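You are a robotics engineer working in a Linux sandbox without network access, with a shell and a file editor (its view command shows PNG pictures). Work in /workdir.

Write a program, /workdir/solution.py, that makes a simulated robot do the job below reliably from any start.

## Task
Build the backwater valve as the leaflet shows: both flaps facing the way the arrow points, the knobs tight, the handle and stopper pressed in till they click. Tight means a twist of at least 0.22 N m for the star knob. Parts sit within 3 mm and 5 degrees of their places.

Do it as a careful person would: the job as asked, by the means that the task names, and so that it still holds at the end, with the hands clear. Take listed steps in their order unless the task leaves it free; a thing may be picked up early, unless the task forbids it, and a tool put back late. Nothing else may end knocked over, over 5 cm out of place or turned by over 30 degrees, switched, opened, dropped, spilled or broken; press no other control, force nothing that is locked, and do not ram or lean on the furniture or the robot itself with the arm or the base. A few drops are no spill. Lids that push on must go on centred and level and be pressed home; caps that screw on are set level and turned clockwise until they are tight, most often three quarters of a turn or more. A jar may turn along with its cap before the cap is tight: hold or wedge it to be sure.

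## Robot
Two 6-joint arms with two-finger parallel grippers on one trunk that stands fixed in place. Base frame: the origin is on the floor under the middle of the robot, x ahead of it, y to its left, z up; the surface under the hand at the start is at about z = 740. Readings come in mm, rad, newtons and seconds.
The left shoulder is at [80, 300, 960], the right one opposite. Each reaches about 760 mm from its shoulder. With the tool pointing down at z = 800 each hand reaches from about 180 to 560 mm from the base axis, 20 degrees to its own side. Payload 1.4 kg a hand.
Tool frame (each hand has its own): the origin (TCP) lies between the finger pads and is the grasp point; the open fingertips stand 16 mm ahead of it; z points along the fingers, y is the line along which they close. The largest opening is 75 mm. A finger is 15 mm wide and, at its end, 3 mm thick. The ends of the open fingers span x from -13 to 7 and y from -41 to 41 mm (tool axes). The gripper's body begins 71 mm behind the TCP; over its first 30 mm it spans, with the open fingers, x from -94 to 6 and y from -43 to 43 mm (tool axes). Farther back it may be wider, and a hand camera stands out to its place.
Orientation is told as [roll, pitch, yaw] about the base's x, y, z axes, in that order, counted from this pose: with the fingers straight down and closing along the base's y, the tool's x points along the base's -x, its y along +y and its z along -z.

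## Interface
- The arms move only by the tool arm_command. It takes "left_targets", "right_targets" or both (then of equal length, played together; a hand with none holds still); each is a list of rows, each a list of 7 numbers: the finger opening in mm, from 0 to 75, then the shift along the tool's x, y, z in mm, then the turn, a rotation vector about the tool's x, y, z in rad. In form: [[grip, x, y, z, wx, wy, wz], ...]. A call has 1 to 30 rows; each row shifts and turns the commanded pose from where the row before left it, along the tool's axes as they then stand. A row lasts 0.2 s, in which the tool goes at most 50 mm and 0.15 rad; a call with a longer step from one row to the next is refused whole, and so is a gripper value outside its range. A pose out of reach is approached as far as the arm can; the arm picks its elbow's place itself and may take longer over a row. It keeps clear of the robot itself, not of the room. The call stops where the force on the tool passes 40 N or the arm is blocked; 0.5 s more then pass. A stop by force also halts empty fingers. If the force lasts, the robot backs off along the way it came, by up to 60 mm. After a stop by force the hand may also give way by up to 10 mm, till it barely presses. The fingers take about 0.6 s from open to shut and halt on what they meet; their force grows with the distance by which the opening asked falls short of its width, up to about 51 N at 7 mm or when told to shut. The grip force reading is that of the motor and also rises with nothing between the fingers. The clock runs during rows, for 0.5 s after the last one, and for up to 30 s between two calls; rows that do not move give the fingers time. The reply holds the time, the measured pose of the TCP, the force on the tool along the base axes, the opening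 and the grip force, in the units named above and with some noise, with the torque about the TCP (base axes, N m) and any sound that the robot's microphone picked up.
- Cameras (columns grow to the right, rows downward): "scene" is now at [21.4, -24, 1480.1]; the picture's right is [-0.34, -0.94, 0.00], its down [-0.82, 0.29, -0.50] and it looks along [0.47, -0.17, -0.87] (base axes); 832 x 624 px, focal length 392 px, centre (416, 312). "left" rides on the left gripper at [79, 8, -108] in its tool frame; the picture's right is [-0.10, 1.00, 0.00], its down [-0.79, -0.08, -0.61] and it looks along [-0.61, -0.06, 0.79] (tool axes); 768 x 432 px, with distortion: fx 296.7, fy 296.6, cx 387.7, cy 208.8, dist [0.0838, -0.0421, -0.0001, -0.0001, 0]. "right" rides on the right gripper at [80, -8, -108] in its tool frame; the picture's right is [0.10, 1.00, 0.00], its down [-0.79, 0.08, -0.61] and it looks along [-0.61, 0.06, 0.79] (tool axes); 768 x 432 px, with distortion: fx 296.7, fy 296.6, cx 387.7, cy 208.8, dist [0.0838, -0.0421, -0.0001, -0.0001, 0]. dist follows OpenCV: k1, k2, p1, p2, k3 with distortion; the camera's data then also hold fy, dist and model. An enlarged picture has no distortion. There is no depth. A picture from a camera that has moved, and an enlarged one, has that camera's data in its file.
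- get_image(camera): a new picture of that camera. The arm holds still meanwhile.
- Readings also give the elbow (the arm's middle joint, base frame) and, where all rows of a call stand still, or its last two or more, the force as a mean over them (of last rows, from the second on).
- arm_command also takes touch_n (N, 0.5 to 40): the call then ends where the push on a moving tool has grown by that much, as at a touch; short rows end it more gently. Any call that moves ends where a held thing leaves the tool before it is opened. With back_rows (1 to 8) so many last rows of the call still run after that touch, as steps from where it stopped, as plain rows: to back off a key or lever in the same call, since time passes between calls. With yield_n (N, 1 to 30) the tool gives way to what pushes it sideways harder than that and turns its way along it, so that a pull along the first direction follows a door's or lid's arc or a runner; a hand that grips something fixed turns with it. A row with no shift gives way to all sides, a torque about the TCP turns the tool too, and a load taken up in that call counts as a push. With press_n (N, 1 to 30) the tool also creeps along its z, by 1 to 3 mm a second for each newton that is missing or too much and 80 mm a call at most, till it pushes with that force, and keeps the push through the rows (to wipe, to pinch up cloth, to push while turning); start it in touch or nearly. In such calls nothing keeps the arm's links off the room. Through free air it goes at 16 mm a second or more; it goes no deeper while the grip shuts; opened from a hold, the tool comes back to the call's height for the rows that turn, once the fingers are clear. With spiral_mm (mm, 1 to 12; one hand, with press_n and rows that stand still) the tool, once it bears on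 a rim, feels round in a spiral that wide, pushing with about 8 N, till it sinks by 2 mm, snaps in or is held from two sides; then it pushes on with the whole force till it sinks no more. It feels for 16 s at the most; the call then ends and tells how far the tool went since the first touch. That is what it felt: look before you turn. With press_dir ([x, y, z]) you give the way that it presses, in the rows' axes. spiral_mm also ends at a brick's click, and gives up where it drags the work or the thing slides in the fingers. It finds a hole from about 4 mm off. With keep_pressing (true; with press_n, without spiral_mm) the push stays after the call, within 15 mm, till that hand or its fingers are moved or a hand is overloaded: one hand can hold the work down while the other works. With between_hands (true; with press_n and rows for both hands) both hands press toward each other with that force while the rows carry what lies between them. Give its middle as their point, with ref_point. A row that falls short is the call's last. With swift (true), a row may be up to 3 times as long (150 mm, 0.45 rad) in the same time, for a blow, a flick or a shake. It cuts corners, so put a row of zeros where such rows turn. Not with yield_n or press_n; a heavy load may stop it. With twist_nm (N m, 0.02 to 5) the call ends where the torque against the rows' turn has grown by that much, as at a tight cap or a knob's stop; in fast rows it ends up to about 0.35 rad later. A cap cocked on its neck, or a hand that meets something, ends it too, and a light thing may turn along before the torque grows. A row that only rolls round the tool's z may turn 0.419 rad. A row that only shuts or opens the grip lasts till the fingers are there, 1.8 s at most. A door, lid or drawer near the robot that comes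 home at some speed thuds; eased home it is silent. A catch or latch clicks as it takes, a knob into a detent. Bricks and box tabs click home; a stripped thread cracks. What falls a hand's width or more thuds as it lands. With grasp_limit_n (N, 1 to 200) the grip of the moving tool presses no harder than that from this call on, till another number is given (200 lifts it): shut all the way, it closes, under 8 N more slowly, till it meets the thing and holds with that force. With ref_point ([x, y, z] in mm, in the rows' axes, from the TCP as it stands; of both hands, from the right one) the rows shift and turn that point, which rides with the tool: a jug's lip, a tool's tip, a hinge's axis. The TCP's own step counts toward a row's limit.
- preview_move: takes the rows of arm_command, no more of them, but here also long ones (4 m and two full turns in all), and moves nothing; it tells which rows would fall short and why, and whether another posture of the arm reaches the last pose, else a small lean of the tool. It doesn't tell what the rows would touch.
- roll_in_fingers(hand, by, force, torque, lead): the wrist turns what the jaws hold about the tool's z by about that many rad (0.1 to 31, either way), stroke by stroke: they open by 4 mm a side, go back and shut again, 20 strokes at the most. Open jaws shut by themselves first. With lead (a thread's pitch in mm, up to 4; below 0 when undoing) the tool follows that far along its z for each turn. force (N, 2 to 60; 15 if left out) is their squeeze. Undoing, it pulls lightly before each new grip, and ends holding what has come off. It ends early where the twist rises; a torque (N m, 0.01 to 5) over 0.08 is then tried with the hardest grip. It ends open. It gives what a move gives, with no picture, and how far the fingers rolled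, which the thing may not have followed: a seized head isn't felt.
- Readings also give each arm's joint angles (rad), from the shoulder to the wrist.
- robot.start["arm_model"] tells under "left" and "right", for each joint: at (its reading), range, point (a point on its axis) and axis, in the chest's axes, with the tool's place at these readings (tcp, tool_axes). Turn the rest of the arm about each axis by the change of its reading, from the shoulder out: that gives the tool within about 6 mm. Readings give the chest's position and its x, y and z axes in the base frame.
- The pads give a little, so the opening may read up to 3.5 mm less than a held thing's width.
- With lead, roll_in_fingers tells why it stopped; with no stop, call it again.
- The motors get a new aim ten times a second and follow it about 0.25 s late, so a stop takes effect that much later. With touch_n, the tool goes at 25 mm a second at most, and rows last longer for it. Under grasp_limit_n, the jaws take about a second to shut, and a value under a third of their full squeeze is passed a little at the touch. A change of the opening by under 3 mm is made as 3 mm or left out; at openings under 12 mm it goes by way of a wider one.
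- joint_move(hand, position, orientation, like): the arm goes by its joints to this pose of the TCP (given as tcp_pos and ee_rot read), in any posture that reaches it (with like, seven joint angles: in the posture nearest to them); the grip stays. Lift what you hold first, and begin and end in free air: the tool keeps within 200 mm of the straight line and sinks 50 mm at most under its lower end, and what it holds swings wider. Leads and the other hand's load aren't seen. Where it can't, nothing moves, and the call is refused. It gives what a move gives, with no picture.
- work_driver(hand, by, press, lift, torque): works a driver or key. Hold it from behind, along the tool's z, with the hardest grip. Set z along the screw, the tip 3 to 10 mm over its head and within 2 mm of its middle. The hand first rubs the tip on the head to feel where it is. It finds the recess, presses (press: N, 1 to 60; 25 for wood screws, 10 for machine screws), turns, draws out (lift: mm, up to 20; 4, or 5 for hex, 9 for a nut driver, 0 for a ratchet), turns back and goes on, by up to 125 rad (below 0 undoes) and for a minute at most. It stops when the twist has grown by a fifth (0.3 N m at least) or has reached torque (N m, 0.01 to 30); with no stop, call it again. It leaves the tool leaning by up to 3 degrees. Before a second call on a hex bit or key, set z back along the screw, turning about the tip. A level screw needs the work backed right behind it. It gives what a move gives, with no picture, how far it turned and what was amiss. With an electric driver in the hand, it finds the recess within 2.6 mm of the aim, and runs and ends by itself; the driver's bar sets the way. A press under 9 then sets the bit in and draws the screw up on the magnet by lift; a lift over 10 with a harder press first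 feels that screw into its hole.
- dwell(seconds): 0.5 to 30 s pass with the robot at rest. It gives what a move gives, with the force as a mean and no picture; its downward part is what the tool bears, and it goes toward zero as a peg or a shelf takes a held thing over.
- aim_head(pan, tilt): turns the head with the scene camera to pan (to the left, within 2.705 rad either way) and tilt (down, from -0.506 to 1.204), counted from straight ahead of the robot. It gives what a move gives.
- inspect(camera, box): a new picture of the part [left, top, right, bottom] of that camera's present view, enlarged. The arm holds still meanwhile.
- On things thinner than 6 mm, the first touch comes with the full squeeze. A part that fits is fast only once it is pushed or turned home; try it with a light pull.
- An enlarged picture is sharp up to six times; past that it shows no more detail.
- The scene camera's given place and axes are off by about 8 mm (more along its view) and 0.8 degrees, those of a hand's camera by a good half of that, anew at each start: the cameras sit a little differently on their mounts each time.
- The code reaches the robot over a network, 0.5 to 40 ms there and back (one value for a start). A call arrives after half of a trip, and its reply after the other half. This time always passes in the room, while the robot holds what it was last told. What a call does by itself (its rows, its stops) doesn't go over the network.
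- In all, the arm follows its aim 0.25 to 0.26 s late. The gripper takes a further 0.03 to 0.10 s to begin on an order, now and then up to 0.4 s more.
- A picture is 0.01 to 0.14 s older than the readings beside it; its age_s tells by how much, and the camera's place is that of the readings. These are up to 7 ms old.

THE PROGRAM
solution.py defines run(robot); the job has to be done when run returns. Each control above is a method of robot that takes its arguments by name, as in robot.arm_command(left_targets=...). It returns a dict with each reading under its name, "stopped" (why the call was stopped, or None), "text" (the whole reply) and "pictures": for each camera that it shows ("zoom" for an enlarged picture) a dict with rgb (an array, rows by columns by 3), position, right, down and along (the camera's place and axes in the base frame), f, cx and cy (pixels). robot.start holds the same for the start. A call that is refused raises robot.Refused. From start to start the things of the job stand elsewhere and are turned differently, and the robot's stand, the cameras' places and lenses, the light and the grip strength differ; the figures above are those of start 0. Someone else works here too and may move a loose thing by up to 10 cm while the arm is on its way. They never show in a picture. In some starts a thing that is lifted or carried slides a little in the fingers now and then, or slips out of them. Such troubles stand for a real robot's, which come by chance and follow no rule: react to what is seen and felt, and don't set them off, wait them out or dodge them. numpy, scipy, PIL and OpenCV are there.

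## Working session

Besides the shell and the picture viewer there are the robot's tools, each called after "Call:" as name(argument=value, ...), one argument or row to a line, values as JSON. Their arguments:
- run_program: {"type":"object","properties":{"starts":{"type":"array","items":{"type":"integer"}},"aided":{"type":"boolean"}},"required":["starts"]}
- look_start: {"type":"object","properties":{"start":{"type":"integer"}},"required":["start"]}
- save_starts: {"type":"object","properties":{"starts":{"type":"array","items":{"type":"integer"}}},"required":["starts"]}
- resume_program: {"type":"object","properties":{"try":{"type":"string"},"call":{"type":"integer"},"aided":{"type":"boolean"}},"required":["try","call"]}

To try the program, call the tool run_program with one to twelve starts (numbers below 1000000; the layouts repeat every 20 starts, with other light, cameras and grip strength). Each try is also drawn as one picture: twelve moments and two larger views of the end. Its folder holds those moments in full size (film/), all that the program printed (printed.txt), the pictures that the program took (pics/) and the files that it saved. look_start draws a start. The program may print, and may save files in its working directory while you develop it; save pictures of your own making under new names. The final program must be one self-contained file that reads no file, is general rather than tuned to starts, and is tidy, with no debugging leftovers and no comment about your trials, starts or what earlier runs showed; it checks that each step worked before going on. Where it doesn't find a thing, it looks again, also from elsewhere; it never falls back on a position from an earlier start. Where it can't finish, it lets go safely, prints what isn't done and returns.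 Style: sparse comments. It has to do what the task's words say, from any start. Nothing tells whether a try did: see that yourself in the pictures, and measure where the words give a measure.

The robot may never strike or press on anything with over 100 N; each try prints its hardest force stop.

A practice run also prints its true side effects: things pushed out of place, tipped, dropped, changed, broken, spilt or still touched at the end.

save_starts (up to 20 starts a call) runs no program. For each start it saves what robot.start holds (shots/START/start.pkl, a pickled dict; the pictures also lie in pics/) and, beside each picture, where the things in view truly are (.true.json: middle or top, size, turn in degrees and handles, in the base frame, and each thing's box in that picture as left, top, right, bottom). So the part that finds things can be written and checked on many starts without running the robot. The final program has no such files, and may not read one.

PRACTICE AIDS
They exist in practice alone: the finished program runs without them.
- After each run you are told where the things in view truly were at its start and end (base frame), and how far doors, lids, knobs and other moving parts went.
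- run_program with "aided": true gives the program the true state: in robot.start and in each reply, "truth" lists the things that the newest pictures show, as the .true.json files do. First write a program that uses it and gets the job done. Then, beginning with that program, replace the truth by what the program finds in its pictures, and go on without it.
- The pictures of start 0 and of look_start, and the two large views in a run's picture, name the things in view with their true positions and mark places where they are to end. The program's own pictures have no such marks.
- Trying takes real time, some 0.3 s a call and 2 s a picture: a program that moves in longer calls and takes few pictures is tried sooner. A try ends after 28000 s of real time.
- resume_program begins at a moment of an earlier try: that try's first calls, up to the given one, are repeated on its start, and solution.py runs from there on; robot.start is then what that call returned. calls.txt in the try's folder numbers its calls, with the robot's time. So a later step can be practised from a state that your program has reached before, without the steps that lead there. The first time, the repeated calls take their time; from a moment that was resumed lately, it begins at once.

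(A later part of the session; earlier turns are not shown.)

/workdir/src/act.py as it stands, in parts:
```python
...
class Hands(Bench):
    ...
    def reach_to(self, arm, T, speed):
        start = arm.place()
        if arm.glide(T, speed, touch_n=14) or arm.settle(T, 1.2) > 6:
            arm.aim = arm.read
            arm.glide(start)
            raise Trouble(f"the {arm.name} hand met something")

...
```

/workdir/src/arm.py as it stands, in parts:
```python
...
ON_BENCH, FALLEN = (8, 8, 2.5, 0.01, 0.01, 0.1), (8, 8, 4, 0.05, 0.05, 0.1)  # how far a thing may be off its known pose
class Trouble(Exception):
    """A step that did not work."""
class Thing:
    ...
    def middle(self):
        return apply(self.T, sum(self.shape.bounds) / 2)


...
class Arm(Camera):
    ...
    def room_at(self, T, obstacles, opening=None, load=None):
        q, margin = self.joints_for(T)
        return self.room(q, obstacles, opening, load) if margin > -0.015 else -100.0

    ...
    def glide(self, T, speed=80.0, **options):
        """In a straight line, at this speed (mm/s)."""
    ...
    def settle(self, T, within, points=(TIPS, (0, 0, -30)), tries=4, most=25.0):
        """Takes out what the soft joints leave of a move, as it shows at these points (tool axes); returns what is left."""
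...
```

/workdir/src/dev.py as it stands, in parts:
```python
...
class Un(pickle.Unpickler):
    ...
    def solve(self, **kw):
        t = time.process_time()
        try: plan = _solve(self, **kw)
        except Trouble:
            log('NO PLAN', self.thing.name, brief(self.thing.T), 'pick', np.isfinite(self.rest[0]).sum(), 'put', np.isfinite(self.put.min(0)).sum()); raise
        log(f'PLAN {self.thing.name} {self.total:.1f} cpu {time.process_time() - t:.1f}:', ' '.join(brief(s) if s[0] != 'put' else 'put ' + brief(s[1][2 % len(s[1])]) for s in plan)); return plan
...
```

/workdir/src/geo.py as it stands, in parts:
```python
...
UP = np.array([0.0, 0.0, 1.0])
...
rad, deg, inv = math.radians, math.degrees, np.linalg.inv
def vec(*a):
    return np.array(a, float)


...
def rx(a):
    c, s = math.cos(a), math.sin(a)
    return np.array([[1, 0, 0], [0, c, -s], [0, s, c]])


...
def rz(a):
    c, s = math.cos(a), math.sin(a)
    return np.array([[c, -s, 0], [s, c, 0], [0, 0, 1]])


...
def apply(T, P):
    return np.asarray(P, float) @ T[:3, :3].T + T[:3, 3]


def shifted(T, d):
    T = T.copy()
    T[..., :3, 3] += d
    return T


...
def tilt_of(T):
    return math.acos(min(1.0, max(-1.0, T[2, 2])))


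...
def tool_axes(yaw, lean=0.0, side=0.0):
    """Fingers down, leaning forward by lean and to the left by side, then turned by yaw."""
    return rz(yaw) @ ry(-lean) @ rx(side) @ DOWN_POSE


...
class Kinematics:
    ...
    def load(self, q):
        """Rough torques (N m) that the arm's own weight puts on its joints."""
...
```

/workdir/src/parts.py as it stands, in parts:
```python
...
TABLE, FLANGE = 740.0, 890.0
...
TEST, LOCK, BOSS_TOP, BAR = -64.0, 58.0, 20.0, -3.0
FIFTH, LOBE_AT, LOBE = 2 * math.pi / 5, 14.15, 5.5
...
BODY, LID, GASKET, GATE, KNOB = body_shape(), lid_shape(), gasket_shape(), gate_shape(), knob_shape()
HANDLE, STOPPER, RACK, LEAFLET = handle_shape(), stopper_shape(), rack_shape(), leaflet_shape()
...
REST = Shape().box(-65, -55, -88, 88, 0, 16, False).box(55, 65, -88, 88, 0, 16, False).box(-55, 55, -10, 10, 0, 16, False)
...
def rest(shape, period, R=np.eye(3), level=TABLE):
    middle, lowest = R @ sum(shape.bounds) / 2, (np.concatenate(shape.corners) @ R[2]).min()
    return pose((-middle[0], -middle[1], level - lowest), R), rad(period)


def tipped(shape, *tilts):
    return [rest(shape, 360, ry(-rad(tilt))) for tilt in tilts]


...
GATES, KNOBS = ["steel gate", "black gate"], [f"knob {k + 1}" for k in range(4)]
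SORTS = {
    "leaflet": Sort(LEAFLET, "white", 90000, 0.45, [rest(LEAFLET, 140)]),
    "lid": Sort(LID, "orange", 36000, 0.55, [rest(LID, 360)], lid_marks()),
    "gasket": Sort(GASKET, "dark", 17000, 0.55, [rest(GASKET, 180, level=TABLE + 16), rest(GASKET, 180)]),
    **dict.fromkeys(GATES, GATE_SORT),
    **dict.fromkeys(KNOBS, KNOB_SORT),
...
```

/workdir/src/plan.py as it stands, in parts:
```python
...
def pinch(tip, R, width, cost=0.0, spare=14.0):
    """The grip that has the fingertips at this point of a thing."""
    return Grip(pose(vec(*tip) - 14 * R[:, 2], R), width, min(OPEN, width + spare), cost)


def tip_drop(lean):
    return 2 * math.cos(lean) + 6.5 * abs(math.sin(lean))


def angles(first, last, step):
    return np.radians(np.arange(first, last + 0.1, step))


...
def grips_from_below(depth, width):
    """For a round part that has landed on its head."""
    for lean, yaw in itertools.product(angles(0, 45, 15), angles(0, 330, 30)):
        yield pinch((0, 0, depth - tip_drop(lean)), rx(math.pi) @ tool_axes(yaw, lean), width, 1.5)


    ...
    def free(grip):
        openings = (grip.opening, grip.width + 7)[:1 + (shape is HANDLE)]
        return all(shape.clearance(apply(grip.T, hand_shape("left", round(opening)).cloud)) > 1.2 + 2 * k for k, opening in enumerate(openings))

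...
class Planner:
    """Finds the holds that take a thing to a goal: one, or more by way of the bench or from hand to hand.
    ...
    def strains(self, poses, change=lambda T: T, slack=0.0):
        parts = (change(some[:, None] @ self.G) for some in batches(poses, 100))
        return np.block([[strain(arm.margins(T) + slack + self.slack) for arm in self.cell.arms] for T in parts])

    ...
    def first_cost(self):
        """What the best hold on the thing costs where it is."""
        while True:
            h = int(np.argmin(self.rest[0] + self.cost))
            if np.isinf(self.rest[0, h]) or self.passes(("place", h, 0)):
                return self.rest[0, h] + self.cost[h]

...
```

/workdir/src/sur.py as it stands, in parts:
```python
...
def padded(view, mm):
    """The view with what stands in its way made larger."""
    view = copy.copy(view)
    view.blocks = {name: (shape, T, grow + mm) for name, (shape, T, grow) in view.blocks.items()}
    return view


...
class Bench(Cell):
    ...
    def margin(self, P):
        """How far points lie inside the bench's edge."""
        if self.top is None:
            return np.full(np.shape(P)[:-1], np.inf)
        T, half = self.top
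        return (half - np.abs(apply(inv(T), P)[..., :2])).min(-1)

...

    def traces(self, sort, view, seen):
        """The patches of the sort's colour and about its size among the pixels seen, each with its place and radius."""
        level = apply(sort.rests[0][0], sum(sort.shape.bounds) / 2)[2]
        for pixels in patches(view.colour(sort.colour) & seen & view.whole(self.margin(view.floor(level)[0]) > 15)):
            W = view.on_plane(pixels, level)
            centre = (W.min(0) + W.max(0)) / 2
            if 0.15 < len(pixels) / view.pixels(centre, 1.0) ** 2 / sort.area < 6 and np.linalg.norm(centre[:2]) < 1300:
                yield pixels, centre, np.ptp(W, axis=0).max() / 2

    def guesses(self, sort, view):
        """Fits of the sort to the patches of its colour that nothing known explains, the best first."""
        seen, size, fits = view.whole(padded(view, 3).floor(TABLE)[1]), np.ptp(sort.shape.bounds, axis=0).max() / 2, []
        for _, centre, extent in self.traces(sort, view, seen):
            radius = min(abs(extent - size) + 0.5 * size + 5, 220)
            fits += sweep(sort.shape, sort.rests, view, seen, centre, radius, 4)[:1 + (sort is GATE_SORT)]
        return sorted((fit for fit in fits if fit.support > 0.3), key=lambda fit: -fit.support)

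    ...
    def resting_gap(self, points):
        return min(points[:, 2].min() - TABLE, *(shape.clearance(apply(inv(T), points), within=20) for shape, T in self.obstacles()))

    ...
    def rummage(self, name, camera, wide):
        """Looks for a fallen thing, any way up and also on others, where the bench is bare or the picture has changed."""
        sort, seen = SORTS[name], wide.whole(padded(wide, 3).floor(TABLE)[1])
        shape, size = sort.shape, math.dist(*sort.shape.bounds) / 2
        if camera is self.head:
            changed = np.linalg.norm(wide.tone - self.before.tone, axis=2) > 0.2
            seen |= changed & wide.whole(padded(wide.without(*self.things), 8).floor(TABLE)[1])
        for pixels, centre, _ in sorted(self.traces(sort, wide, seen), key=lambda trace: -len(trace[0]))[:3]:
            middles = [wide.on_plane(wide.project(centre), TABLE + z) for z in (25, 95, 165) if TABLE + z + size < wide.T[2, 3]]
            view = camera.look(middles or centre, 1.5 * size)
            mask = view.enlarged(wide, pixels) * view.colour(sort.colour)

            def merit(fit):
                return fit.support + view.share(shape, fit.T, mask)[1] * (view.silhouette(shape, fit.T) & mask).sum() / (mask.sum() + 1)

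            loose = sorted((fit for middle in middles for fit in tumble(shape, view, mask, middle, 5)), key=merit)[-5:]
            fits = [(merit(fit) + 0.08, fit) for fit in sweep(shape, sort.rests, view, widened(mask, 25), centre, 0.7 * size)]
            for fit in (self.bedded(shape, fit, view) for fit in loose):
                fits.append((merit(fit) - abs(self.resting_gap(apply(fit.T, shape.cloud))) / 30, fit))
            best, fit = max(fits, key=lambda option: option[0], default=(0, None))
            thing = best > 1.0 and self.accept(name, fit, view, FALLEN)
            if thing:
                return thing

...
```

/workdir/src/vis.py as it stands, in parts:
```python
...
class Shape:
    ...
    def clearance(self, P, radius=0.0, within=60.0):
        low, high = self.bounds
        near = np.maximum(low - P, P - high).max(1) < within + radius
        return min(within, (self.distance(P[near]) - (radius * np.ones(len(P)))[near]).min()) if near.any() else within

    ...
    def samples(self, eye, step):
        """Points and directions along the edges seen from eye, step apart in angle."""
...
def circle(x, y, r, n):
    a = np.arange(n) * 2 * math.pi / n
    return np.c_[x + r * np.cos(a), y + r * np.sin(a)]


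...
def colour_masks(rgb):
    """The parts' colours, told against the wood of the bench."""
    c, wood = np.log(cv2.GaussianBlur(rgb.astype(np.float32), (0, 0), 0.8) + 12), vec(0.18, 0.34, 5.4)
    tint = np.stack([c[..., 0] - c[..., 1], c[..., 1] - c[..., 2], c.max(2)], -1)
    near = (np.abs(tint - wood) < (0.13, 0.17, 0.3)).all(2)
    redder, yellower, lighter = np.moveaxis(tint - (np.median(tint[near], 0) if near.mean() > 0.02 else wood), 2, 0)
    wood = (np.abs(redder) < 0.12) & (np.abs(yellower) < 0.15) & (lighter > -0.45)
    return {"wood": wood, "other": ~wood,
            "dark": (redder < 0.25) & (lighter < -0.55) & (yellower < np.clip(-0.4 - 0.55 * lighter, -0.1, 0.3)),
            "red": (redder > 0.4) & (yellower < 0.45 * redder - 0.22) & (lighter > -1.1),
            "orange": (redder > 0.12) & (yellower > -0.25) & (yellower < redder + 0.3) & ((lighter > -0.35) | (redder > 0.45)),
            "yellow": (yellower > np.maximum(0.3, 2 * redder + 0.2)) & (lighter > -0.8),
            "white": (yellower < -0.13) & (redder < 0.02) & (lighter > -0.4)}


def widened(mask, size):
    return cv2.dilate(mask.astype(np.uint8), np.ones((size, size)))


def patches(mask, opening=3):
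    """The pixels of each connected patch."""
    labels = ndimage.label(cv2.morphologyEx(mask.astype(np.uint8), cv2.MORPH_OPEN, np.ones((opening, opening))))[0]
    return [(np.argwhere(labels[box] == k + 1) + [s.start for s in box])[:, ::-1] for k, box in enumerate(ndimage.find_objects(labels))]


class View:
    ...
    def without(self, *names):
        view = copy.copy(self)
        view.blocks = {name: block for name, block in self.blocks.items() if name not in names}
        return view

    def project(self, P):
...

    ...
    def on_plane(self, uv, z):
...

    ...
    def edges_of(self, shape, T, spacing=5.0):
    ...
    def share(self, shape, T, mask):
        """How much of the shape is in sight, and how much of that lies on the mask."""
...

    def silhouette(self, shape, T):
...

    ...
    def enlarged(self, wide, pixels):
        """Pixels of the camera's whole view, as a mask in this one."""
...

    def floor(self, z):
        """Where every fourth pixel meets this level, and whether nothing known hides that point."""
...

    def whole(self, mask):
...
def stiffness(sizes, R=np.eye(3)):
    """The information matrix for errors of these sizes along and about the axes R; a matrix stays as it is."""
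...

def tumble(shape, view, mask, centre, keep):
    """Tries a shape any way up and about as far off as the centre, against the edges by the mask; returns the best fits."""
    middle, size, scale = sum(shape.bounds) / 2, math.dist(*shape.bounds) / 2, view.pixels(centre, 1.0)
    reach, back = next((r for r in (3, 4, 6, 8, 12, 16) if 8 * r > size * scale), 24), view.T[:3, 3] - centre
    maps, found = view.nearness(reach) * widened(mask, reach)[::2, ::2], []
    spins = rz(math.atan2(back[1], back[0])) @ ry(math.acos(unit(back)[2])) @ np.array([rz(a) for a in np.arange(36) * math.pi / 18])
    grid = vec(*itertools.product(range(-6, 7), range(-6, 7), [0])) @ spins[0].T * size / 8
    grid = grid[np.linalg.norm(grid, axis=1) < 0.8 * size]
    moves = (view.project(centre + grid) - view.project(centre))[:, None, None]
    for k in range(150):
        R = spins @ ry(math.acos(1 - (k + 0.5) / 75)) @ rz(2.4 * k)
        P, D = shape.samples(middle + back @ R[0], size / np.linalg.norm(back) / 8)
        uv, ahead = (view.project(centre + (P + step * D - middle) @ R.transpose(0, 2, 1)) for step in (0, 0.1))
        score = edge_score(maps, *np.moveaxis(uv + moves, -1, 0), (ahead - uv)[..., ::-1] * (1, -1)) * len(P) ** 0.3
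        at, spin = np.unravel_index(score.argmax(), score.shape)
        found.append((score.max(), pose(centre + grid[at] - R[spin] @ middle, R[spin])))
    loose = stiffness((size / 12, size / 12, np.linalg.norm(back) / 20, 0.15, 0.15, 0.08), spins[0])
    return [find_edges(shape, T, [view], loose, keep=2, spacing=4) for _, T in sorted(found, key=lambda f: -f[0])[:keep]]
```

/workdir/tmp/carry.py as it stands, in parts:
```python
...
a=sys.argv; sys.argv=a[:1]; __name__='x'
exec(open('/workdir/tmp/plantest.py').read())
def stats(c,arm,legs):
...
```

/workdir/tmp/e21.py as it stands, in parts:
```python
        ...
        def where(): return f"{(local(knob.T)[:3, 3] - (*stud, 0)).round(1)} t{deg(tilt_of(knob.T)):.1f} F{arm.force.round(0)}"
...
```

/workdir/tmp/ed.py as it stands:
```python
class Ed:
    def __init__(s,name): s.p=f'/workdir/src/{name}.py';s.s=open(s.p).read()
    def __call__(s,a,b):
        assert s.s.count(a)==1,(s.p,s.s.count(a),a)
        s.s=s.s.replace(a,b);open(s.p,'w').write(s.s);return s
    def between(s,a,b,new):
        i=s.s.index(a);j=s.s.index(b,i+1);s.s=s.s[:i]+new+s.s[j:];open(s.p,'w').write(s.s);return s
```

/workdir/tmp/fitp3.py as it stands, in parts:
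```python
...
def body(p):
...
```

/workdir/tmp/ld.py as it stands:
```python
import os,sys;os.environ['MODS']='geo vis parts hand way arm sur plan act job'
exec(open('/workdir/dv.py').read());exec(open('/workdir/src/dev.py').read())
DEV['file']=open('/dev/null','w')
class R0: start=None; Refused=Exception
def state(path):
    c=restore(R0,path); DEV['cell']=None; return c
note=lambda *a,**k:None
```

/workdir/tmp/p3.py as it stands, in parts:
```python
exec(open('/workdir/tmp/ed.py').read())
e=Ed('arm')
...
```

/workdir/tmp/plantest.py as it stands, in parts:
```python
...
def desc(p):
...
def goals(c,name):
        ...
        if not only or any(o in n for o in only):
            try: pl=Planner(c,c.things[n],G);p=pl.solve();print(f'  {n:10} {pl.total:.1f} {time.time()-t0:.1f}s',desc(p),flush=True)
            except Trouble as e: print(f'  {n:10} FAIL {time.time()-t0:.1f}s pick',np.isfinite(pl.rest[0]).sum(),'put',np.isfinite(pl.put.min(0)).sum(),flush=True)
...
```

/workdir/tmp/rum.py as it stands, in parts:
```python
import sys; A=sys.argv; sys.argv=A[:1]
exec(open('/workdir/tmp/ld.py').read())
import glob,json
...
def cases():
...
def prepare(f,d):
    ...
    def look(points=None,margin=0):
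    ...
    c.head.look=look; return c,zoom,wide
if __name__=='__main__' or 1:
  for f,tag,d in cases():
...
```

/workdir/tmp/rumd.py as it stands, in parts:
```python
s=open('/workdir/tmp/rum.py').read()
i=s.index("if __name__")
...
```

View /workdir/tmp/a.jpg

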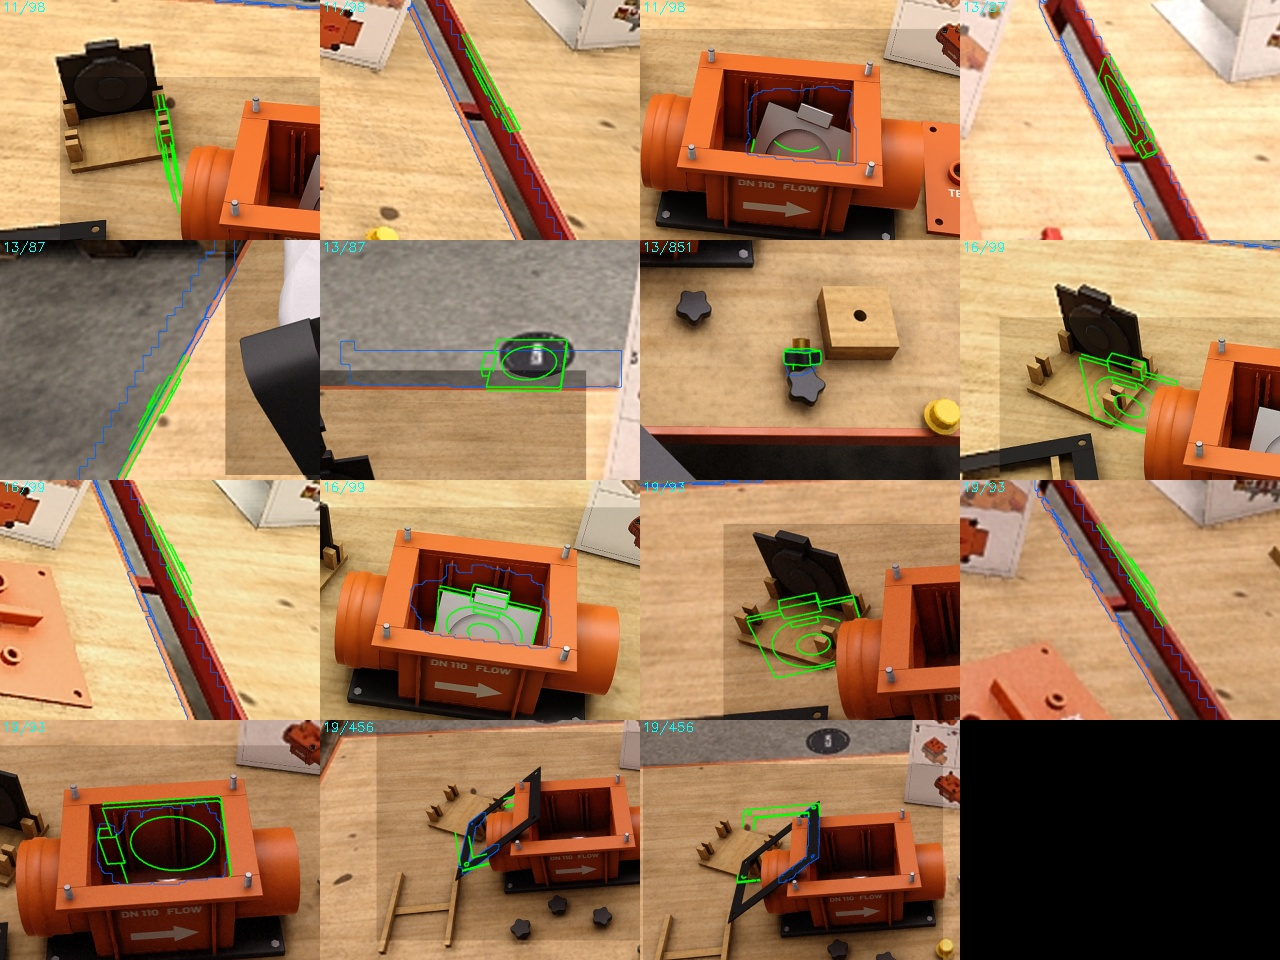

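```bash
cd /workdir && cat > tmp/p1.py <<'EOF'
exec(open('/workdir/tmp/ed.py').read())
e=Ed('sur')
e.between('''    def traces(self, sort, view, seen):''','''    def guesses(self, sort, view):''','''    def traces(self, sort, view, mask):
        """The mask's patches on the bench that have about the sort's size, each with its place and radius."""
        level = apply(sort.rests[0][0], sum(sort.shape.bounds) / 2)[2]
        for pixels in patches(mask & view.whole(self.margin(view.floor(level)[0]) > 15)):
            W = view.on_plane(pixels, level)
            centre = (W.min(0) + W.max(0)) / 2
            if 0.15 < len(pixels) / view.pixels(centre, 1.0) ** 2 / sort.area < 6 and np.linalg.norm(centre[:2]) < 1300:
                yield pixels, centre, np.ptp(W, axis=0).max() / 2

''')
e('''self.traces(sort, view, seen):''','''self.traces(sort, view, view.colour(sort.colour) & seen):''')
e.between('''        sort, seen = SORTS[name], wide.whole''','''            def merit(fit):''','''        sort, seen = SORTS[name], wide.whole(padded(wide, 3).floor(TABLE)[1])
        shape, size, colour, new = sort.shape, math.dist(*sort.shape.bounds) / 2, sort.colour.replace("other", "grey"), seen
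        if camera is self.head:
            new = (np.linalg.norm(wide.tone - self.before.tone, axis=2) > 0.2) & wide.whole(padded(wide.without(*self.things), 8).floor(TABLE)[1])
        found = cv2.morphologyEx(widened((new | seen) & wide.colour(colour), 1), cv2.MORPH_CLOSE, np.ones((int(size / 15) | 1,) * 2))
        for pixels, centre, _ in sorted(self.traces(sort, wide, found), key=lambda trace: -new[tuple(trace[0].T[::-1])].sum())[:3]:
            middles = [wide.on_plane(wide.project(centre), TABLE + z) for z in (25, 95, 165) if TABLE + z + size < wide.T[2, 3]]
            view = camera.look(middles or centre, 1.5 * size)
            mask = view.enlarged(wide, pixels) * view.colour(colour)

''')
e=Ed('vis')
e('''    return {"wood": wood, "other": ~wood,''','''    return {"wood": wood, "other": ~wood, "grey": ~wood & (redder < 0.2) & (yellower < 0),''')
EOF
python3 tmp/p1.py; timeout 575 python3 tmp/rumd.py 11/98,16/99,19/456,19/93,13/87,17/324
```

```text
11/98 steel gate 45
   m1.59 s0.73 n34 t93 d[ 50.  -1. -53.] gap-5 vis0.09 sh1.00
   m0.58 s0.42 n51 t139 d[ 94. -25. -39.] gap-28 vis0.07 sh1.00
   m1.45 s0.49 n573 t2 d[184. 339.  11.] gap-4 vis0.39 sh0.89
   m1.22 s0.41 n539 t91 d[161. 336.  24.] gap2 vis1.00 sh0.86
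13/87 steel gate 88
   m0.64 s0.31 n444 t93 d[443. 276.   2.] gap-0 vis1.00 sh0.84
   m0.57 s0.51 n362 t101 d[492. 277. -37.] gap-73 vis1.00 sh1.00
   m0.73 s0.15 n229 t88 d[ 983. -267.   -1.] gap0 vis0.45 sh0.53
   m0.54 s0.19 n325 t77 d[ 796. -340.  145.] gap19 vis0.82 sh0.62
   m0.73 s0.40 n538 t135 d[ 739. -504.   45.] gap-0 vis1.00 sh0.82
   m0.73 s0.40 n407 t135 d[ 727. -505.   55.] gap10 vis1.00 sh0.79
16/99 steel gate 52
   m1.42 s0.40 n412 t2 d[ 4. -4. 17.] gap-0 vis0.59 sh0.95
   m0.59 s0.40 n125 t130 d[112. -20. -47.] gap-33 vis0.01 sh1.00
   m1.16 s0.59 n546 t2 d[157. 285.  17.] gap-5 vis0.48 sh0.49
   m0.44 s0.35 n431 t137 d[132. 273.  83.] gap-3 vis0.83 sh0.51
   m0.30 s0.22 n560 t2 d[ 45. 214.  17.] gap-20 vis0.70 sh0.00
   m0.35 s0.35 n391 t53 d[115. 271. 102.] gap-4 vis0.92 sh0.00
17/324 black gate 90
   m1.64 s0.62 n44 t93 d[102. -11. -37.] gap-4 vis0.09 sh1.00
   m1.16 s0.31 n368 t63 d[-11.   7.  67.] gap-2 vis0.92 sh0.86
   m0.23 s0.15 n400 t2 d[ 35. 183.  27.] gap-5 vis0.56 sh0.00
   m0.12 s0.12 n311 t58 d[211. 265. -10.] gap-39 vis1.00 sh0.00
   m0.62 s0.52 n611 t52 d[   4. -486.  142.] gap20 vis1.00 sh0.82
   m1.28 s0.52 n465 t52 d[   4. -486.  142.] gap20 vis1.00 sh0.81
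19/93 steel gate 53
   m1.50 s0.68 n469 t2 d[171. 242.  13.] gap-5 vis0.33 sh0.74
   m0.95 s0.35 n398 t158 d[137. 235.  62.] gap3 vis1.00 sh0.72
19/456 gasket 38
   m0.58 s0.24 n149 t0 d[  80.   14. -114.] gap-3 vis0.21 sh0.50
   m0.63 s0.56 n227 t68 d[   2.   98. -100.] gap-104 vis0.64 sh0.63
   m0.49 s0.25 n279 t0 d[ 159.   17. -115.] gap-3 vis0.42 sh0.20
   m0.72 s0.53 n35 t106 d[ 129.  -46. -121.] gap-141 vis0.13 sh0.83
```

View /workdir/tmp/a.jpg

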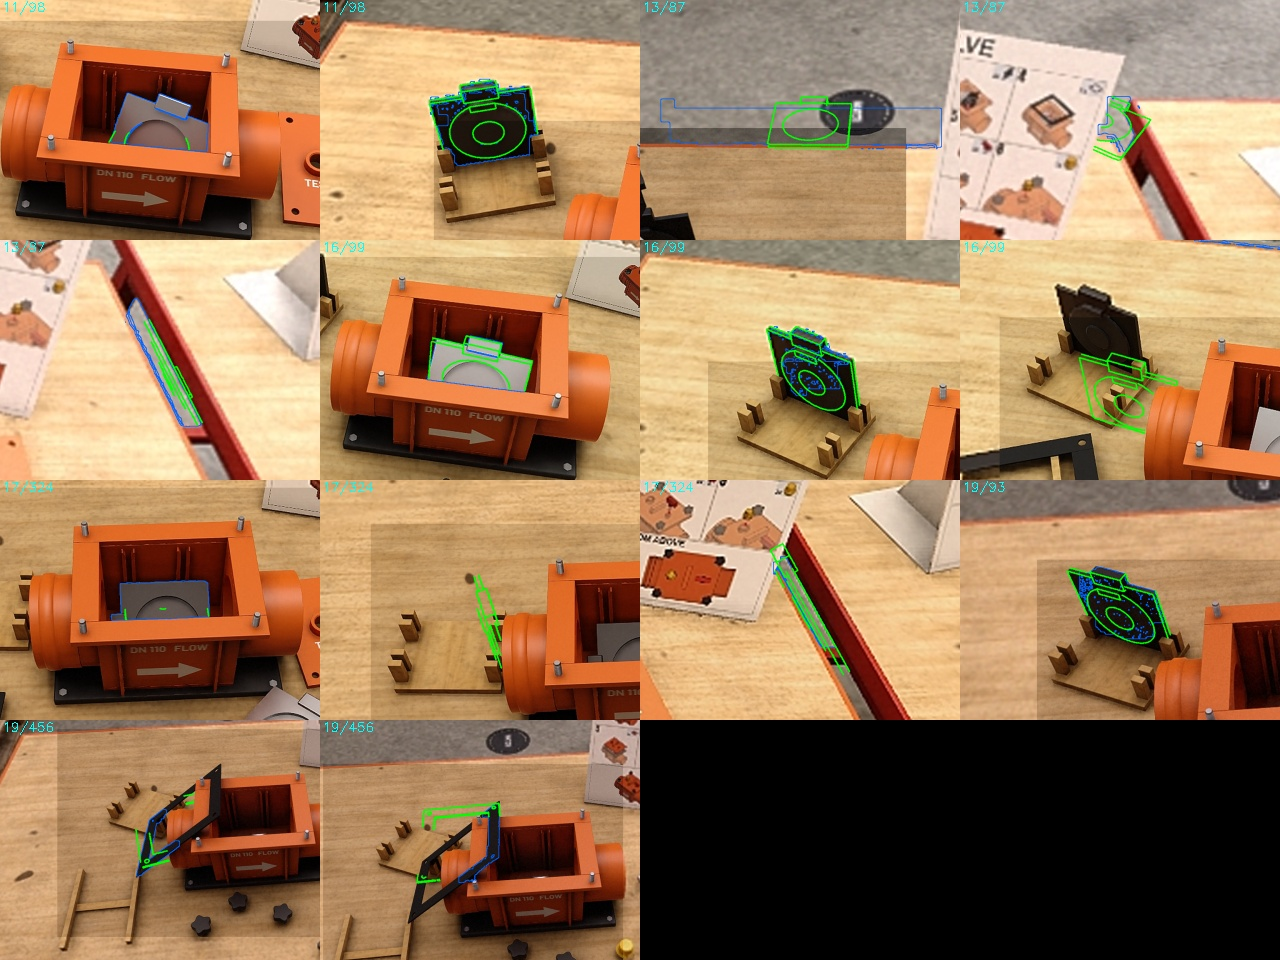

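```bash
cd /workdir && cat > tmp/p1.py <<'EOF'
exec(open('/workdir/tmp/ed.py').read())
e=Ed('vis')
e.between('''    def enlarged(self, wide, pixels):''','''    def floor(self, z):''','''    def enlarged(self, wide, mask):
        """A mask of the camera's whole view, as it lies in this one."""
        k = self.f / wide.f
        return cv2.warpAffine(widened(mask, 3), np.c_[k * np.eye(2), self.c - k * wide.c], self.free.shape[::-1])

''')
e('''len(P) ** 0.3''','''len(P) ** 0.55''')
e=Ed('sur')
e.between('''        found = cv2.morphologyEx(''','''            loose = sorted(''','''        found = widened((new | seen) & wide.colour(colour), 1 + 2 * (shape is GASKET))
        for pixels, centre, _ in sorted(self.traces(sort, wide, found), key=lambda trace: -new[tuple(trace[0].T[::-1])].sum())[:3]:
            middles = [wide.on_plane(wide.project(centre), TABLE + z) for z in (25, 75, 150) if TABLE + z + size < wide.T[2, 3]]
            view, patch = camera.look(middles or centre, 1.5 * size), 0 * found
            patch[tuple(pixels.T[::-1])] = 1
            mask, core = (view.enlarged(wide, part) * view.colour(colour) for part in (new | seen, patch))

            def merit(fit):
                in_sight, on_mask = view.share(shape, fit.T, mask)
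                return fit.support * min(1, in_sight / 0.3) + on_mask * (view.silhouette(shape, fit.T) & core).sum() / (core.sum() + 1)

''')
EOF
python3 tmp/p1.py; timeout 575 python3 tmp/rumd.py 11/98,16/99,19/456,17/324 | grep -v "d\[ *-\?[0-9]\{3\}\.\|\. *-\?[0-9]\{3\}\. " ; python3 - <<'EOF'
import cv2
im=cv2.imread('/workdir/tmp/a.jpg'); cv2.imwrite('/workdir/tmp/a.jpg',cv2.resize(im,None,fx=0.7,fy=0.7,interpolation=cv2.INTER_AREA))
EOF
```

```text
11/98 steel gate 45
   m1.31 s0.32 n358 t2 d[ 12. -11.  11.] gap-9 vis0.56 sh0.98
   m0.48 s0.43 n510 t140 d[-15.  -1. 107.] gap-2 vis0.97 sh0.38
16/99 steel gate 52
   m1.40 s0.40 n422 t2 d[ 4. -4. 17.] gap-0 vis0.59 sh0.94
   m0.50 s0.37 n255 t62 d[ 54. -31.  19.] gap-12 vis0.44 sh0.71
17/324 black gate 90
   m1.22 s0.32 n391 t2 d[ 3. -9. 27.] gap0 vis0.54 sh0.85
   m1.05 s0.27 n431 t17 d[-10.  -8.  65.] gap11 vis0.94 sh0.79
19/456 gasket 38
   m1.69 s0.74 n640 t142 d[ 5. -2. -4.] gap-0 vis0.95 sh0.99
   m1.70 s0.74 n484 t142 d[ 4. -3. -4.] gap-3 vis0.95 sh0.99
```

```bash
cd /workdir && cat > tmp/rume.py <<'EOF'
s=open('/workdir/tmp/rum.py').read()
exec(s[:s.index("if __name__")])
src=open('/workdir/src/vis.py').read(); code=src[src.index('def tumble'):].replace("    loose = stiffness(","    DBG(found,view,mask,shape,centre,reach)\n    loose = stiffness(")
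def DBG(found,view,mask,shape,centre,reach):
    if math.dist(centre,p)>90: return
    found=sorted(found,key=lambda f:-f[0]); print('  level',round(centre[2]-740),'reach',reach,' '.join(f"{s:.1f}:t{deg(tilt_of(T)):.0f},{math.dist(apply(T,sum(shape.bounds)/2),p):.0f}" for s,T in found[:12]))
    im=view.rgb.copy(); im[mask>0]=im[mask>0]//2+np.uint8([0,0,120])
    for (s,T),col in zip(found[:2],((0,255,0),(255,255,0))):
        for uu,vv in view.without(*view.blocks).edges_of(shape,T,3)[1]: cv2.circle(im,(int(uu),int(vv)),2,col,-1)
    tiles.append(cv2.resize(im[100:524,150:682],(266,212),interpolation=cv2.INTER_AREA))
exec(code)
for f,tag,d in cases():
    c,v,wide=prepare(f,d); t=d['truth'][0]; name=d['name']; p=np.array(t['centre']); print(tag,name,t['tilt'])
    th=c.rummage(name,c.head,c.head.look())
while len(tiles)%4: tiles.append(0*tiles[0])
cv2.imwrite('/workdir/tmp/a.jpg',np.vstack([np.hstack(tiles[i:i+4]) for i in range(0,len(tiles),4)])[...,::-1])
EOF
timeout 575 python3 tmp/rume.py 11/98,16/99
```

```text
11/98 steel gate 45
  level 75 reach 24 4.5:t140,53 4.5:t142,63 4.2:t84,63 4.2:t73,56 4.0:t93,63 3.9:t116,67 3.8:t145,64 3.8:t47,53 3.7:t36,18 3.7:t14,23 3.7:t133,64 3.7:t50,64
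  level 150 reach 24 4.1:t140,94 4.0:t142,101 3.7:t73,95 3.6:t71,94 3.6:t106,95 3.5:t135,95 3.5:t47,95 3.4:t104,97 3.3:t133,102 3.3:t38,100 3.2:t17,90 3.2:t45,81
16/99 steel gate 52
  level 25 reach 24 4.9:t130,87 4.8:t137,86 4.4:t61,93 4.4:t77,86 4.3:t135,87 4.2:t100,86 4.1:t44,86 4.0:t52,93 4.0:t116,90 3.8:t110,87 3.8:t49,93 3.7:t46,87
  level 75 reach 24 4.7:t130,50 4.6:t137,47 4.2:t67,54 4.1:t77,47 4.0:t100,47 3.9:t116,50 3.9:t44,47 3.8:t135,50 3.7:t38,54 3.7:t110,47 3.7:t49,58 3.7:t20,25
```

View /workdir/tmp/a.jpg

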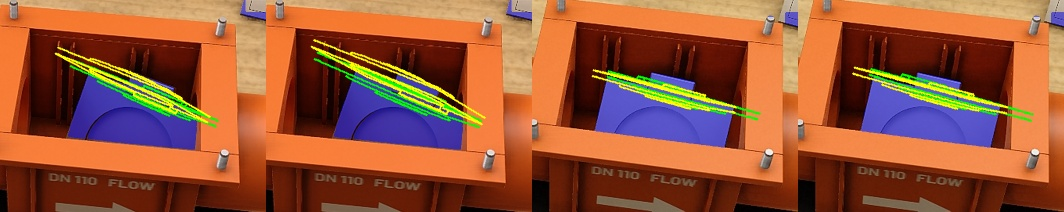

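```bash
cd /workdir && cat > tmp/p1.py <<'EOF'
exec(open('/workdir/tmp/ed.py').read())
e=Ed('vis')
e('''        P, D = shape.samples(middle + back @ R[0], size / np.linalg.norm(back) / 8)
''','''        P, D = shape.samples(middle + back @ R[0], size / np.linalg.norm(back) / 12)
        apart = np.unique(np.floor(P @ R[0].T @ spins[0, :, :2] * 7 / size), axis=0, return_index=True)[1]
        P, D = P[apart], D[apart]
''')
e('''len(P) ** 0.55''','''len(P) ** 0.7''')
EOF
python3 tmp/p1.py; (OUT=a timeout 575 python3 tmp/rum.py 11,13,16 > tmp/o1.txt 2>&1 &  OUT=b timeout 575 python3 tmp/rum.py 17,19,5 > tmp/o2.txt 2>&1; wait); cat tmp/o1.txt tmp/o2.txt | grep -v " t 0 .*rum t0\| t 180 .*rum t180" | paste -sd'|' | cut -c1-2400
```

```text
11/98 steel g t 45 11s rum t2 d[184 339  11]|11/755 knob 2 t 56 7s rum t52 d[ 7 -2  2]|11/835 knob 4 t 0 3s rum t1 d[ 9 -2 -6]|11/901 handle t 99 5s rum t98 d[4 1 0]|13/87 steel g t 88 19s None|13/414 gasket t 0 0s None|13/621 lid t 180 10s None|13/742 knob 1 t 160 0s None|13/851 knob 2 t 120 5s None|13/966 knob 3 t 119 12s rum t2 d[  -7 -360 -120]|13/1112 knob 4 t 56 4s rum t59 d[ 217 -145    1]|13/1406 stopper t 180 4s rum t177 d[5 7 0]|16/99 steel g t 52 6s rum t51 d[-7 -3  5]|16/187 black g t 64 6s rum t63 d[ 2  1 -8]|16/282 gasket t 40 5s rum t40 d[-2 -3 -1]|16/613 knob 2 t 56 4s rum t51 d[-5 -4  1]|16/720 knob 3 t 56 9s None|16/816 knob 4 t 54 4s rum t56 d[ 0 -3  0]|16/937 handle t 99 4s rum t98 d[-2 -6  0]|17/91 steel g t 83 6s rum t84 d[-4  4  0]|17/324 black g t 90 5s rum t102 d[-13   4  11]|17/504 gasket t 9 5s rum t9 d[-3  4 -1]|17/1155 knob 2 t 90 14s None|17/1365 knob 3 t 103 14s None|17/1632 handle t 99 4s rum t98 d[-4  4  0]|17/1864 stopper t 106 4s rum t106 d[ 2  0 -8]|19/93 steel g t 53 5s rum t2 d[171 242  13]|19/456 gasket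 t 38 5s rum t38 d[ 5 -2 -4]|19/694 knob 1 t 56 5s rum t59 d[ 0 -1 -1]|19/919 knob 2 t 140 4s rum t141 d[ 3 -1  3]|19/1242 knob 4 t 140 10s None|19/1469 handle t 180 0s None|5/93 steel g t 88 5s rum t88 d[-3 -7  0]|5/136 black g t 99 6s rum t100 d[-4 -4 -1]|5/269 gasket t 3 5s rum t3 d[-5 -5  1]|5/330 lid t 11 5s rum t11 d[-12  -5  -1]|5/438 knob 1 t 90 4s rum t90 d[-10  -5   2]|5/513 knob 2 t 56 4s rum t59 d[-14  -6   1]
```

```bash
cd /workdir && cat > tmp/p1.py <<'EOF'
exec(open('/workdir/tmp/ed.py').read())
e=Ed('sur')
e.between('''        shape, size, colour, new =''','''        found = widened(''','''        shape, size, new = sort.shape, math.dist(*sort.shape.bounds) / 2, seen
        tints = {GATE: ["grey"], KNOB: ["dark", "yellow"]}.get(shape, [sort.colour])
        if camera is self.head:
            unlike = [thing.name for thing in self.things.values() if thing.shape is not shape]
            new = (np.linalg.norm(wide.tone - self.before.tone, axis=2) > 0.2) & wide.whole(padded(wide.without(*unlike), 3).floor(TABLE)[1])
''')
e('''(new | seen) & wide.colour(colour)''','''(new | seen) & wide.colour(tints[0])''')
e('''view.enlarged(wide, part) * view.colour(colour) for part''','''view.enlarged(wide, part) * np.any([*map(view.colour, tints)], 0) for part''')
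e('''        clash = any(t.shape.clearance(apply(inv(t.T), points)) < -4 for t in self.things.values() if t.shape not in (RACK, REST))
''','''        clash = any(t.shape.clearance(apply(inv(t.T), points)) < -4 + 2 * (t.shape is sort.shape)
                    for t in self.things.values() if t.shape not in (RACK, REST))
''')
e=Ed('parts')
e('tipped(KNOB, 59, 90)','tipped(KNOB, 56, 90)')
e('tipped(STOPPER, 64, 106)','tipped(STOPPER, 63, 106)')
e=Ed('plan')
e('''    yield from grips_from_below(9.0, 18)
''','''    for lean, yaw in itertools.product(angles(-120, 120, 15), angles(0, 342, 18)):
        across, R = LOBE_AT * np.sin(np.arange(5) * FIFTH - yaw), tool_axes(yaw, lean)
        if not -0.3 < lean < 0.9:
            yield pinch(rz(yaw) @ vec(0, (across.max() + across.min()) / 2, 18.7) + 6 * R[:, 2], R, np.ptp(across) + 2 * LOBE, MAKESHIFT)
    yield from grips_from_below(9.0, 18)
''')
e('''    yield from grips_from_below(8.0, 24)
''','''    for lean, yaw in itertools.product(angles(-105, 105, 15), angles(0, 345, 15)):
        if not -0.3 < lean < 0.9:
            yield pinch(rz(yaw) @ vec(5 * math.sin(lean), 0, 17 + tip_drop(lean)), tool_axes(yaw, lean), 26, MAKESHIFT)
    yield from grips_from_below(8.0, 24)
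''')
e('''EXTRA_LEG = 2.0
''','''EXTRA_LEG = 2.0
MAKESHIFT = 1.5  # the cost of a grip that is only good for picking up what has fallen
''')
e('''rx(math.pi) @ tool_axes(yaw, lean), width, 1.5)''','''rx(math.pi) @ tool_axes(yaw, lean), width, MAKESHIFT)''')
e('''            yield pinch((x, 77 * side, z), tool_axes(flip, lean), 26, (x / 50) ** 2, 12)
''','''            yield pinch((x, 77 * side, z), tool_axes(flip, lean), 26, (x / 50) ** 2, 12)
        for along in (-30, 0, 30) * (lean < 0.6):
            yield pinch((96 * side, along, z + 7), tool_axes(math.pi / 2 + flip, lean), 28, 3 + lean, 12)
            yield pinch((along, 77 * side, z + 7), tool_axes(flip, lean), 26, 3 + lean, 12)
''')
e('''        self.put = np.array([cost + self.strains(np.array(poses)).max(0) for cost, poses in goals])
''','''        unfit = np.where((self.cost == MAKESHIFT) & (thing.shape is KNOB), np.inf, 0)
        self.put = np.array([cost + unfit + self.strains(np.array(poses)).max(0) for cost, poses in goals])
''')
e('''np.tile(lowest, 2) > TABLE + 2''','''np.tile(lowest, 2) > TABLE + 0.2''')
EOF
python3 tmp/p1.py; cat src/hand.py | sed -n 1,34p; sed -n 1,60p tmp/plantest.py | cut -c1-200 | head -40
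```

```text
# ---------------------------------------------------------------- the hands

FINGER_LEVELS = [(16, -5, 2.8), (13, -9, 3.2), (-17, -30, 6.3), (-34, -41, 13.2), (-46, -50, 19), (-52, -60, 25), (-62, -92, 27)]
OPEN = 75.0
TIPS = vec(0, 0, 12)
CAMERA_SIDE = {"left": 8.0, "right": -8.0}


@functools.lru_cache(None)
def hand_shape(hand, opening):
    """In tool axes; with no hand named, without the camera."""
    s = Shape()
    for side in (-1, 1):
        for levels in (FINGER_LEVELS[:3], FINGER_LEVELS[2:5], FINGER_LEVELS[4:]):
            s.hull([(x, side * (opening / 2 + y), z) for z, back, thick in levels for x in (back, 6.5) for y in (0, thick)])
    wide = max(opening / 2 + 27, 45)
    s.box(-94, 10, -wide, wide, -80, -60, False).box(-95, 12, -44.5, 44.5, -101, -80, False)
    s.solid(circle(-44, 0, 32, 12), -205, -100)
    underside = np.zeros((0, 3))
    if hand:
        y = CAMERA_SIDE[hand]
        camera = pose((89, y, -120), ry(-0.657))
        underside = apply(camera, list(itertools.product([13], (-9, -3, 3, 9), (-9, -3, 3, 9))))
        s.hull([(x, y + d, z + e) for x, z in ((-15, -135), (88, -121)) for d in (-7, 7) for e in (-7, 7)])
        s.hull(list(itertools.product((-13, 13), repeat=3)), camera)
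    z = np.arange(16.0, -18, -3)
    back, thick = (np.interp(-z, [-level[0] for level in FINGER_LEVELS], [level[k] for level in FINGER_LEVELS]) for k in (1, 2))
    rim = np.r_[np.c_[back, thick, z], np.c_[0 * z + 6.5, thick, z], [(x, 2.8, 16) for x in (-2, 1, 4)]]
    s.cloud = np.concatenate([s.cloud, underside] + [(rim * (1, k, 1) + (0, opening / 2, 0)) * (1, side, 1) for k in (0, 1) for side in (-1, 1)])
    return s


import os,sys;os.environ['MODS']='geo vis parts hand way arm sur plan act job'
exec(open('/workdir/dv.py').read());exec(open('/workdir/tmp/lay.py').read().replace('from geo import *','').replace('def P(','def P_(').replace('K={','K_={'))
class RB: start=pickle.load(open('/workdir/shots/2/start.pkl','rb'))
HID={18:(-20,155),8:(21,173),4:(-54,194),13:(-57,-131),15:(-62,147)}
def cell(i):
    c=Job(RB);L=LAY[i];c.body=c.things['body']=Thing('body',BODY,L['body']);c.top=(L['body']@pose((0,110,-150)),vec(640,370))
    for n,m,s,z in (('steel flap gate','steel gate',GATE,750),('black flap gate','black gate',GATE,750),('backwater valve lid','lid',LID,740),('lid gasket','gasket',GASKET,756),('lever block','block',
        if n in L: c.things[m]=Thing(m,s,P_(L[n][0],z))
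    for g in ('steel gate','black gate'): c.things[g].T=c.things[g].T@pose((-4,0,0))
    c.things['rest']=Thing('rest',REST,shifted(c.things['gasket'].T,-16*UP));c.things['rack']=Thing('rack',RACK,c.things['steel gate'].T@pose((-35,0,-10)))
    c.things['leaflet']=Thing('leaflet',LEAFLET,c.at(*{0:(383,289),13:(278,293),15:(298,300),4:(289,298)}.get(i,(300,300)),-150,-.2))
    Ks=[P_(t,740) for t in L['star knob']]+([c.at(*HID[i],-150)] if i in HID else [])
    for k,T in enumerate(sorted(Ks,key=lambda T:-(inv(c.body.T)@T)[1,3])): c.things[f'knob {k+1}']=Thing(f'knob {k+1}',KNOB,T)
    if i==0: c.things['stopper']=Thing('stopper',STOPPER,c.at(383,-124,-150))
    t=L['locking handle'][0];Rr=rz(rad(t['yaw']))@rx(rad(t['tilt']));c.things['handle']=Thing('handle',HANDLE,pose(vec(*t['centre'])-Rr@vec(0,0,29),Rr))
    return c
def desc(p):
    def g(a,x):
        z=x.T[:3,2];return f"{a.name[0].upper()}w{x.width:.0f}({np.round(apply(x.T,(0,0,14))).astype(int).tolist()} {deg(math.acos(-z[2])):.0f})".replace(', ',',')
    o=[]
    for s in p:
        o.append(g(s[1],s[2]) if s[0]=='take' else f"lay{np.round(s[1][:2,3])}" if s[0]=='lay' else f"PASS t{deg(tilt_of(s[1])):.0f} "+g(s[2],s[3]) if s[0]=='pass' else 'put%.0f'%(s[1][-1][2,3]-890)+(
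    return ' '.join(o)
def goals(c,name):
    at=c.at
    if 'gate' in name:
        x=SLOTS[name[0]=='b'];return [((e-FLOOR)/40,[at(x,0,z) for z in (22,8,e)]) for e in np.arange(FLOOR, -85, 10.5)]
    if name=='gasket': return [(0,[at(0,0,z,a) for z in (42,25,8.5)]) for a in (0,math.pi)]
    if name=='lid': return [(0,[at(0,0,z) for z in (42,25,3)])]
    if name=='handle': return [(0,[at(LOCK,0,z,a) for z in (43,27,-9)]) for a in (0,math.pi)]
    if name=='stopper': return [(0,[at(TEST,0,z,a) for z in (43,27,10.5)]) for a in angles(0,345,15)]
    x,y=STUDS[int(name[-1])-1];return [(co,[at(x,y,z,a) for z in (40,24,18)]+strokes(at(x,y,11,a),st)) for a in angles(0,348,12) for co,st in STROKES]
if __name__=='__main__':
  only=sys.argv[2].split(',') if len(sys.argv)>2 else None
  for i in (map(int,sys.argv[1].split(',')) if sys.argv[1]!='all' else LAY):
    c=cell(i);print('--',i)
    for n in ['steel gate','black gate','gasket','lid']+KNOBS+['handle','stopper']:
        if n not in c.things: continue
        G=goals(c,n);t0=time.time()
        if not only or any(o in n for o in only):
```

```bash
cd /workdir && cat > tmp/p1.py <<'EOF'
exec(open('/workdir/tmp/ed.py').read())
e=Ed('plan')
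e('''        yield pinch((LOCK, 0, 10.5 + tip_drop(lean)), tool_axes(yaw, lean), 23, 3.5 + swivel)
''','''        yield pinch((LOCK, 0, 10.5 + tip_drop(lean)), tool_axes(yaw, lean), 23, 3.5 + swivel)
    for side, slant, flip in itertools.product(angles(0, 270, 90), angles(-30, 30, 15), (0, math.pi)):
        yield pinch(rz(side) @ vec(-74, 0, 4) * (1.27, 1, 1), tool_axes(side + slant, math.pi / 2) @ rz(math.pi / 2 + flip), 8, 5.0, 20)
''')
e=Ed('act')
e('''            self.reach_to(arm, shifted(T @ grip.T, by * way), 60 if by else 25)
''','''            grazing = apply(T @ grip.T, arm.shape().cloud)[:, 2].min() < TABLE + 2.5
            self.reach_to(arm, shifted(T @ grip.T, by * way - 2.5 * grazing * UP), 60 if by else 25)
''')
e('''            if arm.glide(T, 50):
                raise Trouble(f"the {thing.name} does not come free")
            arm.settle(T, 4, tries=2)
''','''            for _ in range(8):
                if arm.glide(T, 50):
                    raise Trouble(f"the {thing.name} does not come free")
                if thing.play is ON_BENCH or self.resting_gap(apply(thing.T, thing.shape.cloud)) > 12 or arm.room_at(shifted(T, 20 * UP), []) < 0:
                    break
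                T = shifted(T, 20 * UP)
            arm.settle(T, 4, tries=2)
''')
EOF
python3 tmp/p1.py
cat > tmp/fplan.py <<'EOF'
import sys; A=sys.argv; sys.argv=A[:1]
exec(open('/workdir/tmp/ld.py').read())
import glob
s=open('/workdir/tmp/plantest.py').read(); exec(s[s.index('def desc'):s.index("if __name__")])
for f in sorted(glob.glob(f"/workdir/tmp/found_{os.environ.get('RUN','030')}_*.pkl")):
    tag='/'.join(f[:-4].split('_')[-2:])
    if A[1]!='all' and tag not in A[1].split(',') and tag.split('/')[0] not in A[1].split(','): continue
    u=Un(open(f,'rb'));u.robot=None;d=u.load(); c,n=d['cell'],d['name']; th=c.things[n]; t=time.time()
    if len(A)>2: 
        for k in list(c.things):
            if k in GATES+['gasket'] and k!=n and c.things[k].T[2,3]<800 and k in c.done: del c.things[k]
    pl=Planner(c,th,goals(c,n))
    try: p=pl.solve(); r=f'{pl.total:.1f} '+desc(p)
    except Trouble: 
        q=Planner(c,th,goals(c,n)); r=f'NONE reach {np.isfinite(q.rest[0]).sum()} first {q.first_cost():.1f}'
    print(tag,n[:7],apply(inv(c.body.T),th.middle()).round().astype(int),f't{deg(tilt_of(th.T)):.0f} {time.time()-t:.0f}s',r,flush=True)
EOF
rm -f tmp/found_030_{11_98,19_93,13_966,13_1112}.pkl
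(timeout 575 python3 tmp/fplan.py 11,13,16 > tmp/o1.txt 2>&1 & timeout 575 python3 tmp/fplan.py 17,19,5 > tmp/o2.txt 2>&1; wait); cat tmp/o1.txt tmp/o2.txt | cut -c1-150
```

```text
11/1018 stopper [ -77  307 -135] t0 7s NONE reach 0 first inf
Traceback (most recent call last):
  File "/workdir/tmp/fplan.py", line 12, in <module>
    pl=Planner(c,th,goals(c,n))
  File "<string>", line 1859, in __init__
  File "<string>", line 1831, in kind_of
  File "<string>", line 1764, in gasket_grips
TypeError: can't multiply sequence by non-int of type 'numpy.bool'
17/1632 handle [ 396  -88 -138] t98 3s 3.2 Rw56([0,-3,50] 98) lay[ 387. -568.] Rw56([0,-3,47] 82) put-9
17/1864 stopper [ 358   11 -133] t106 7s NONE reach 0 first inf
17/324 black g [ -7  -8 -91] t102 2s NONE reach 14 first inf
Traceback (most recent call last):
  File "/workdir/tmp/fplan.py", line 12, in <module>
    pl=Planner(c,th,goals(c,n))
  File "<string>", line 1859, in __init__
  File "<string>", line 1831, in kind_of
  File "<string>", line 1764, in gasket_grips
TypeError: can't multiply sequence by non-int of type 'numpy.bool'
```

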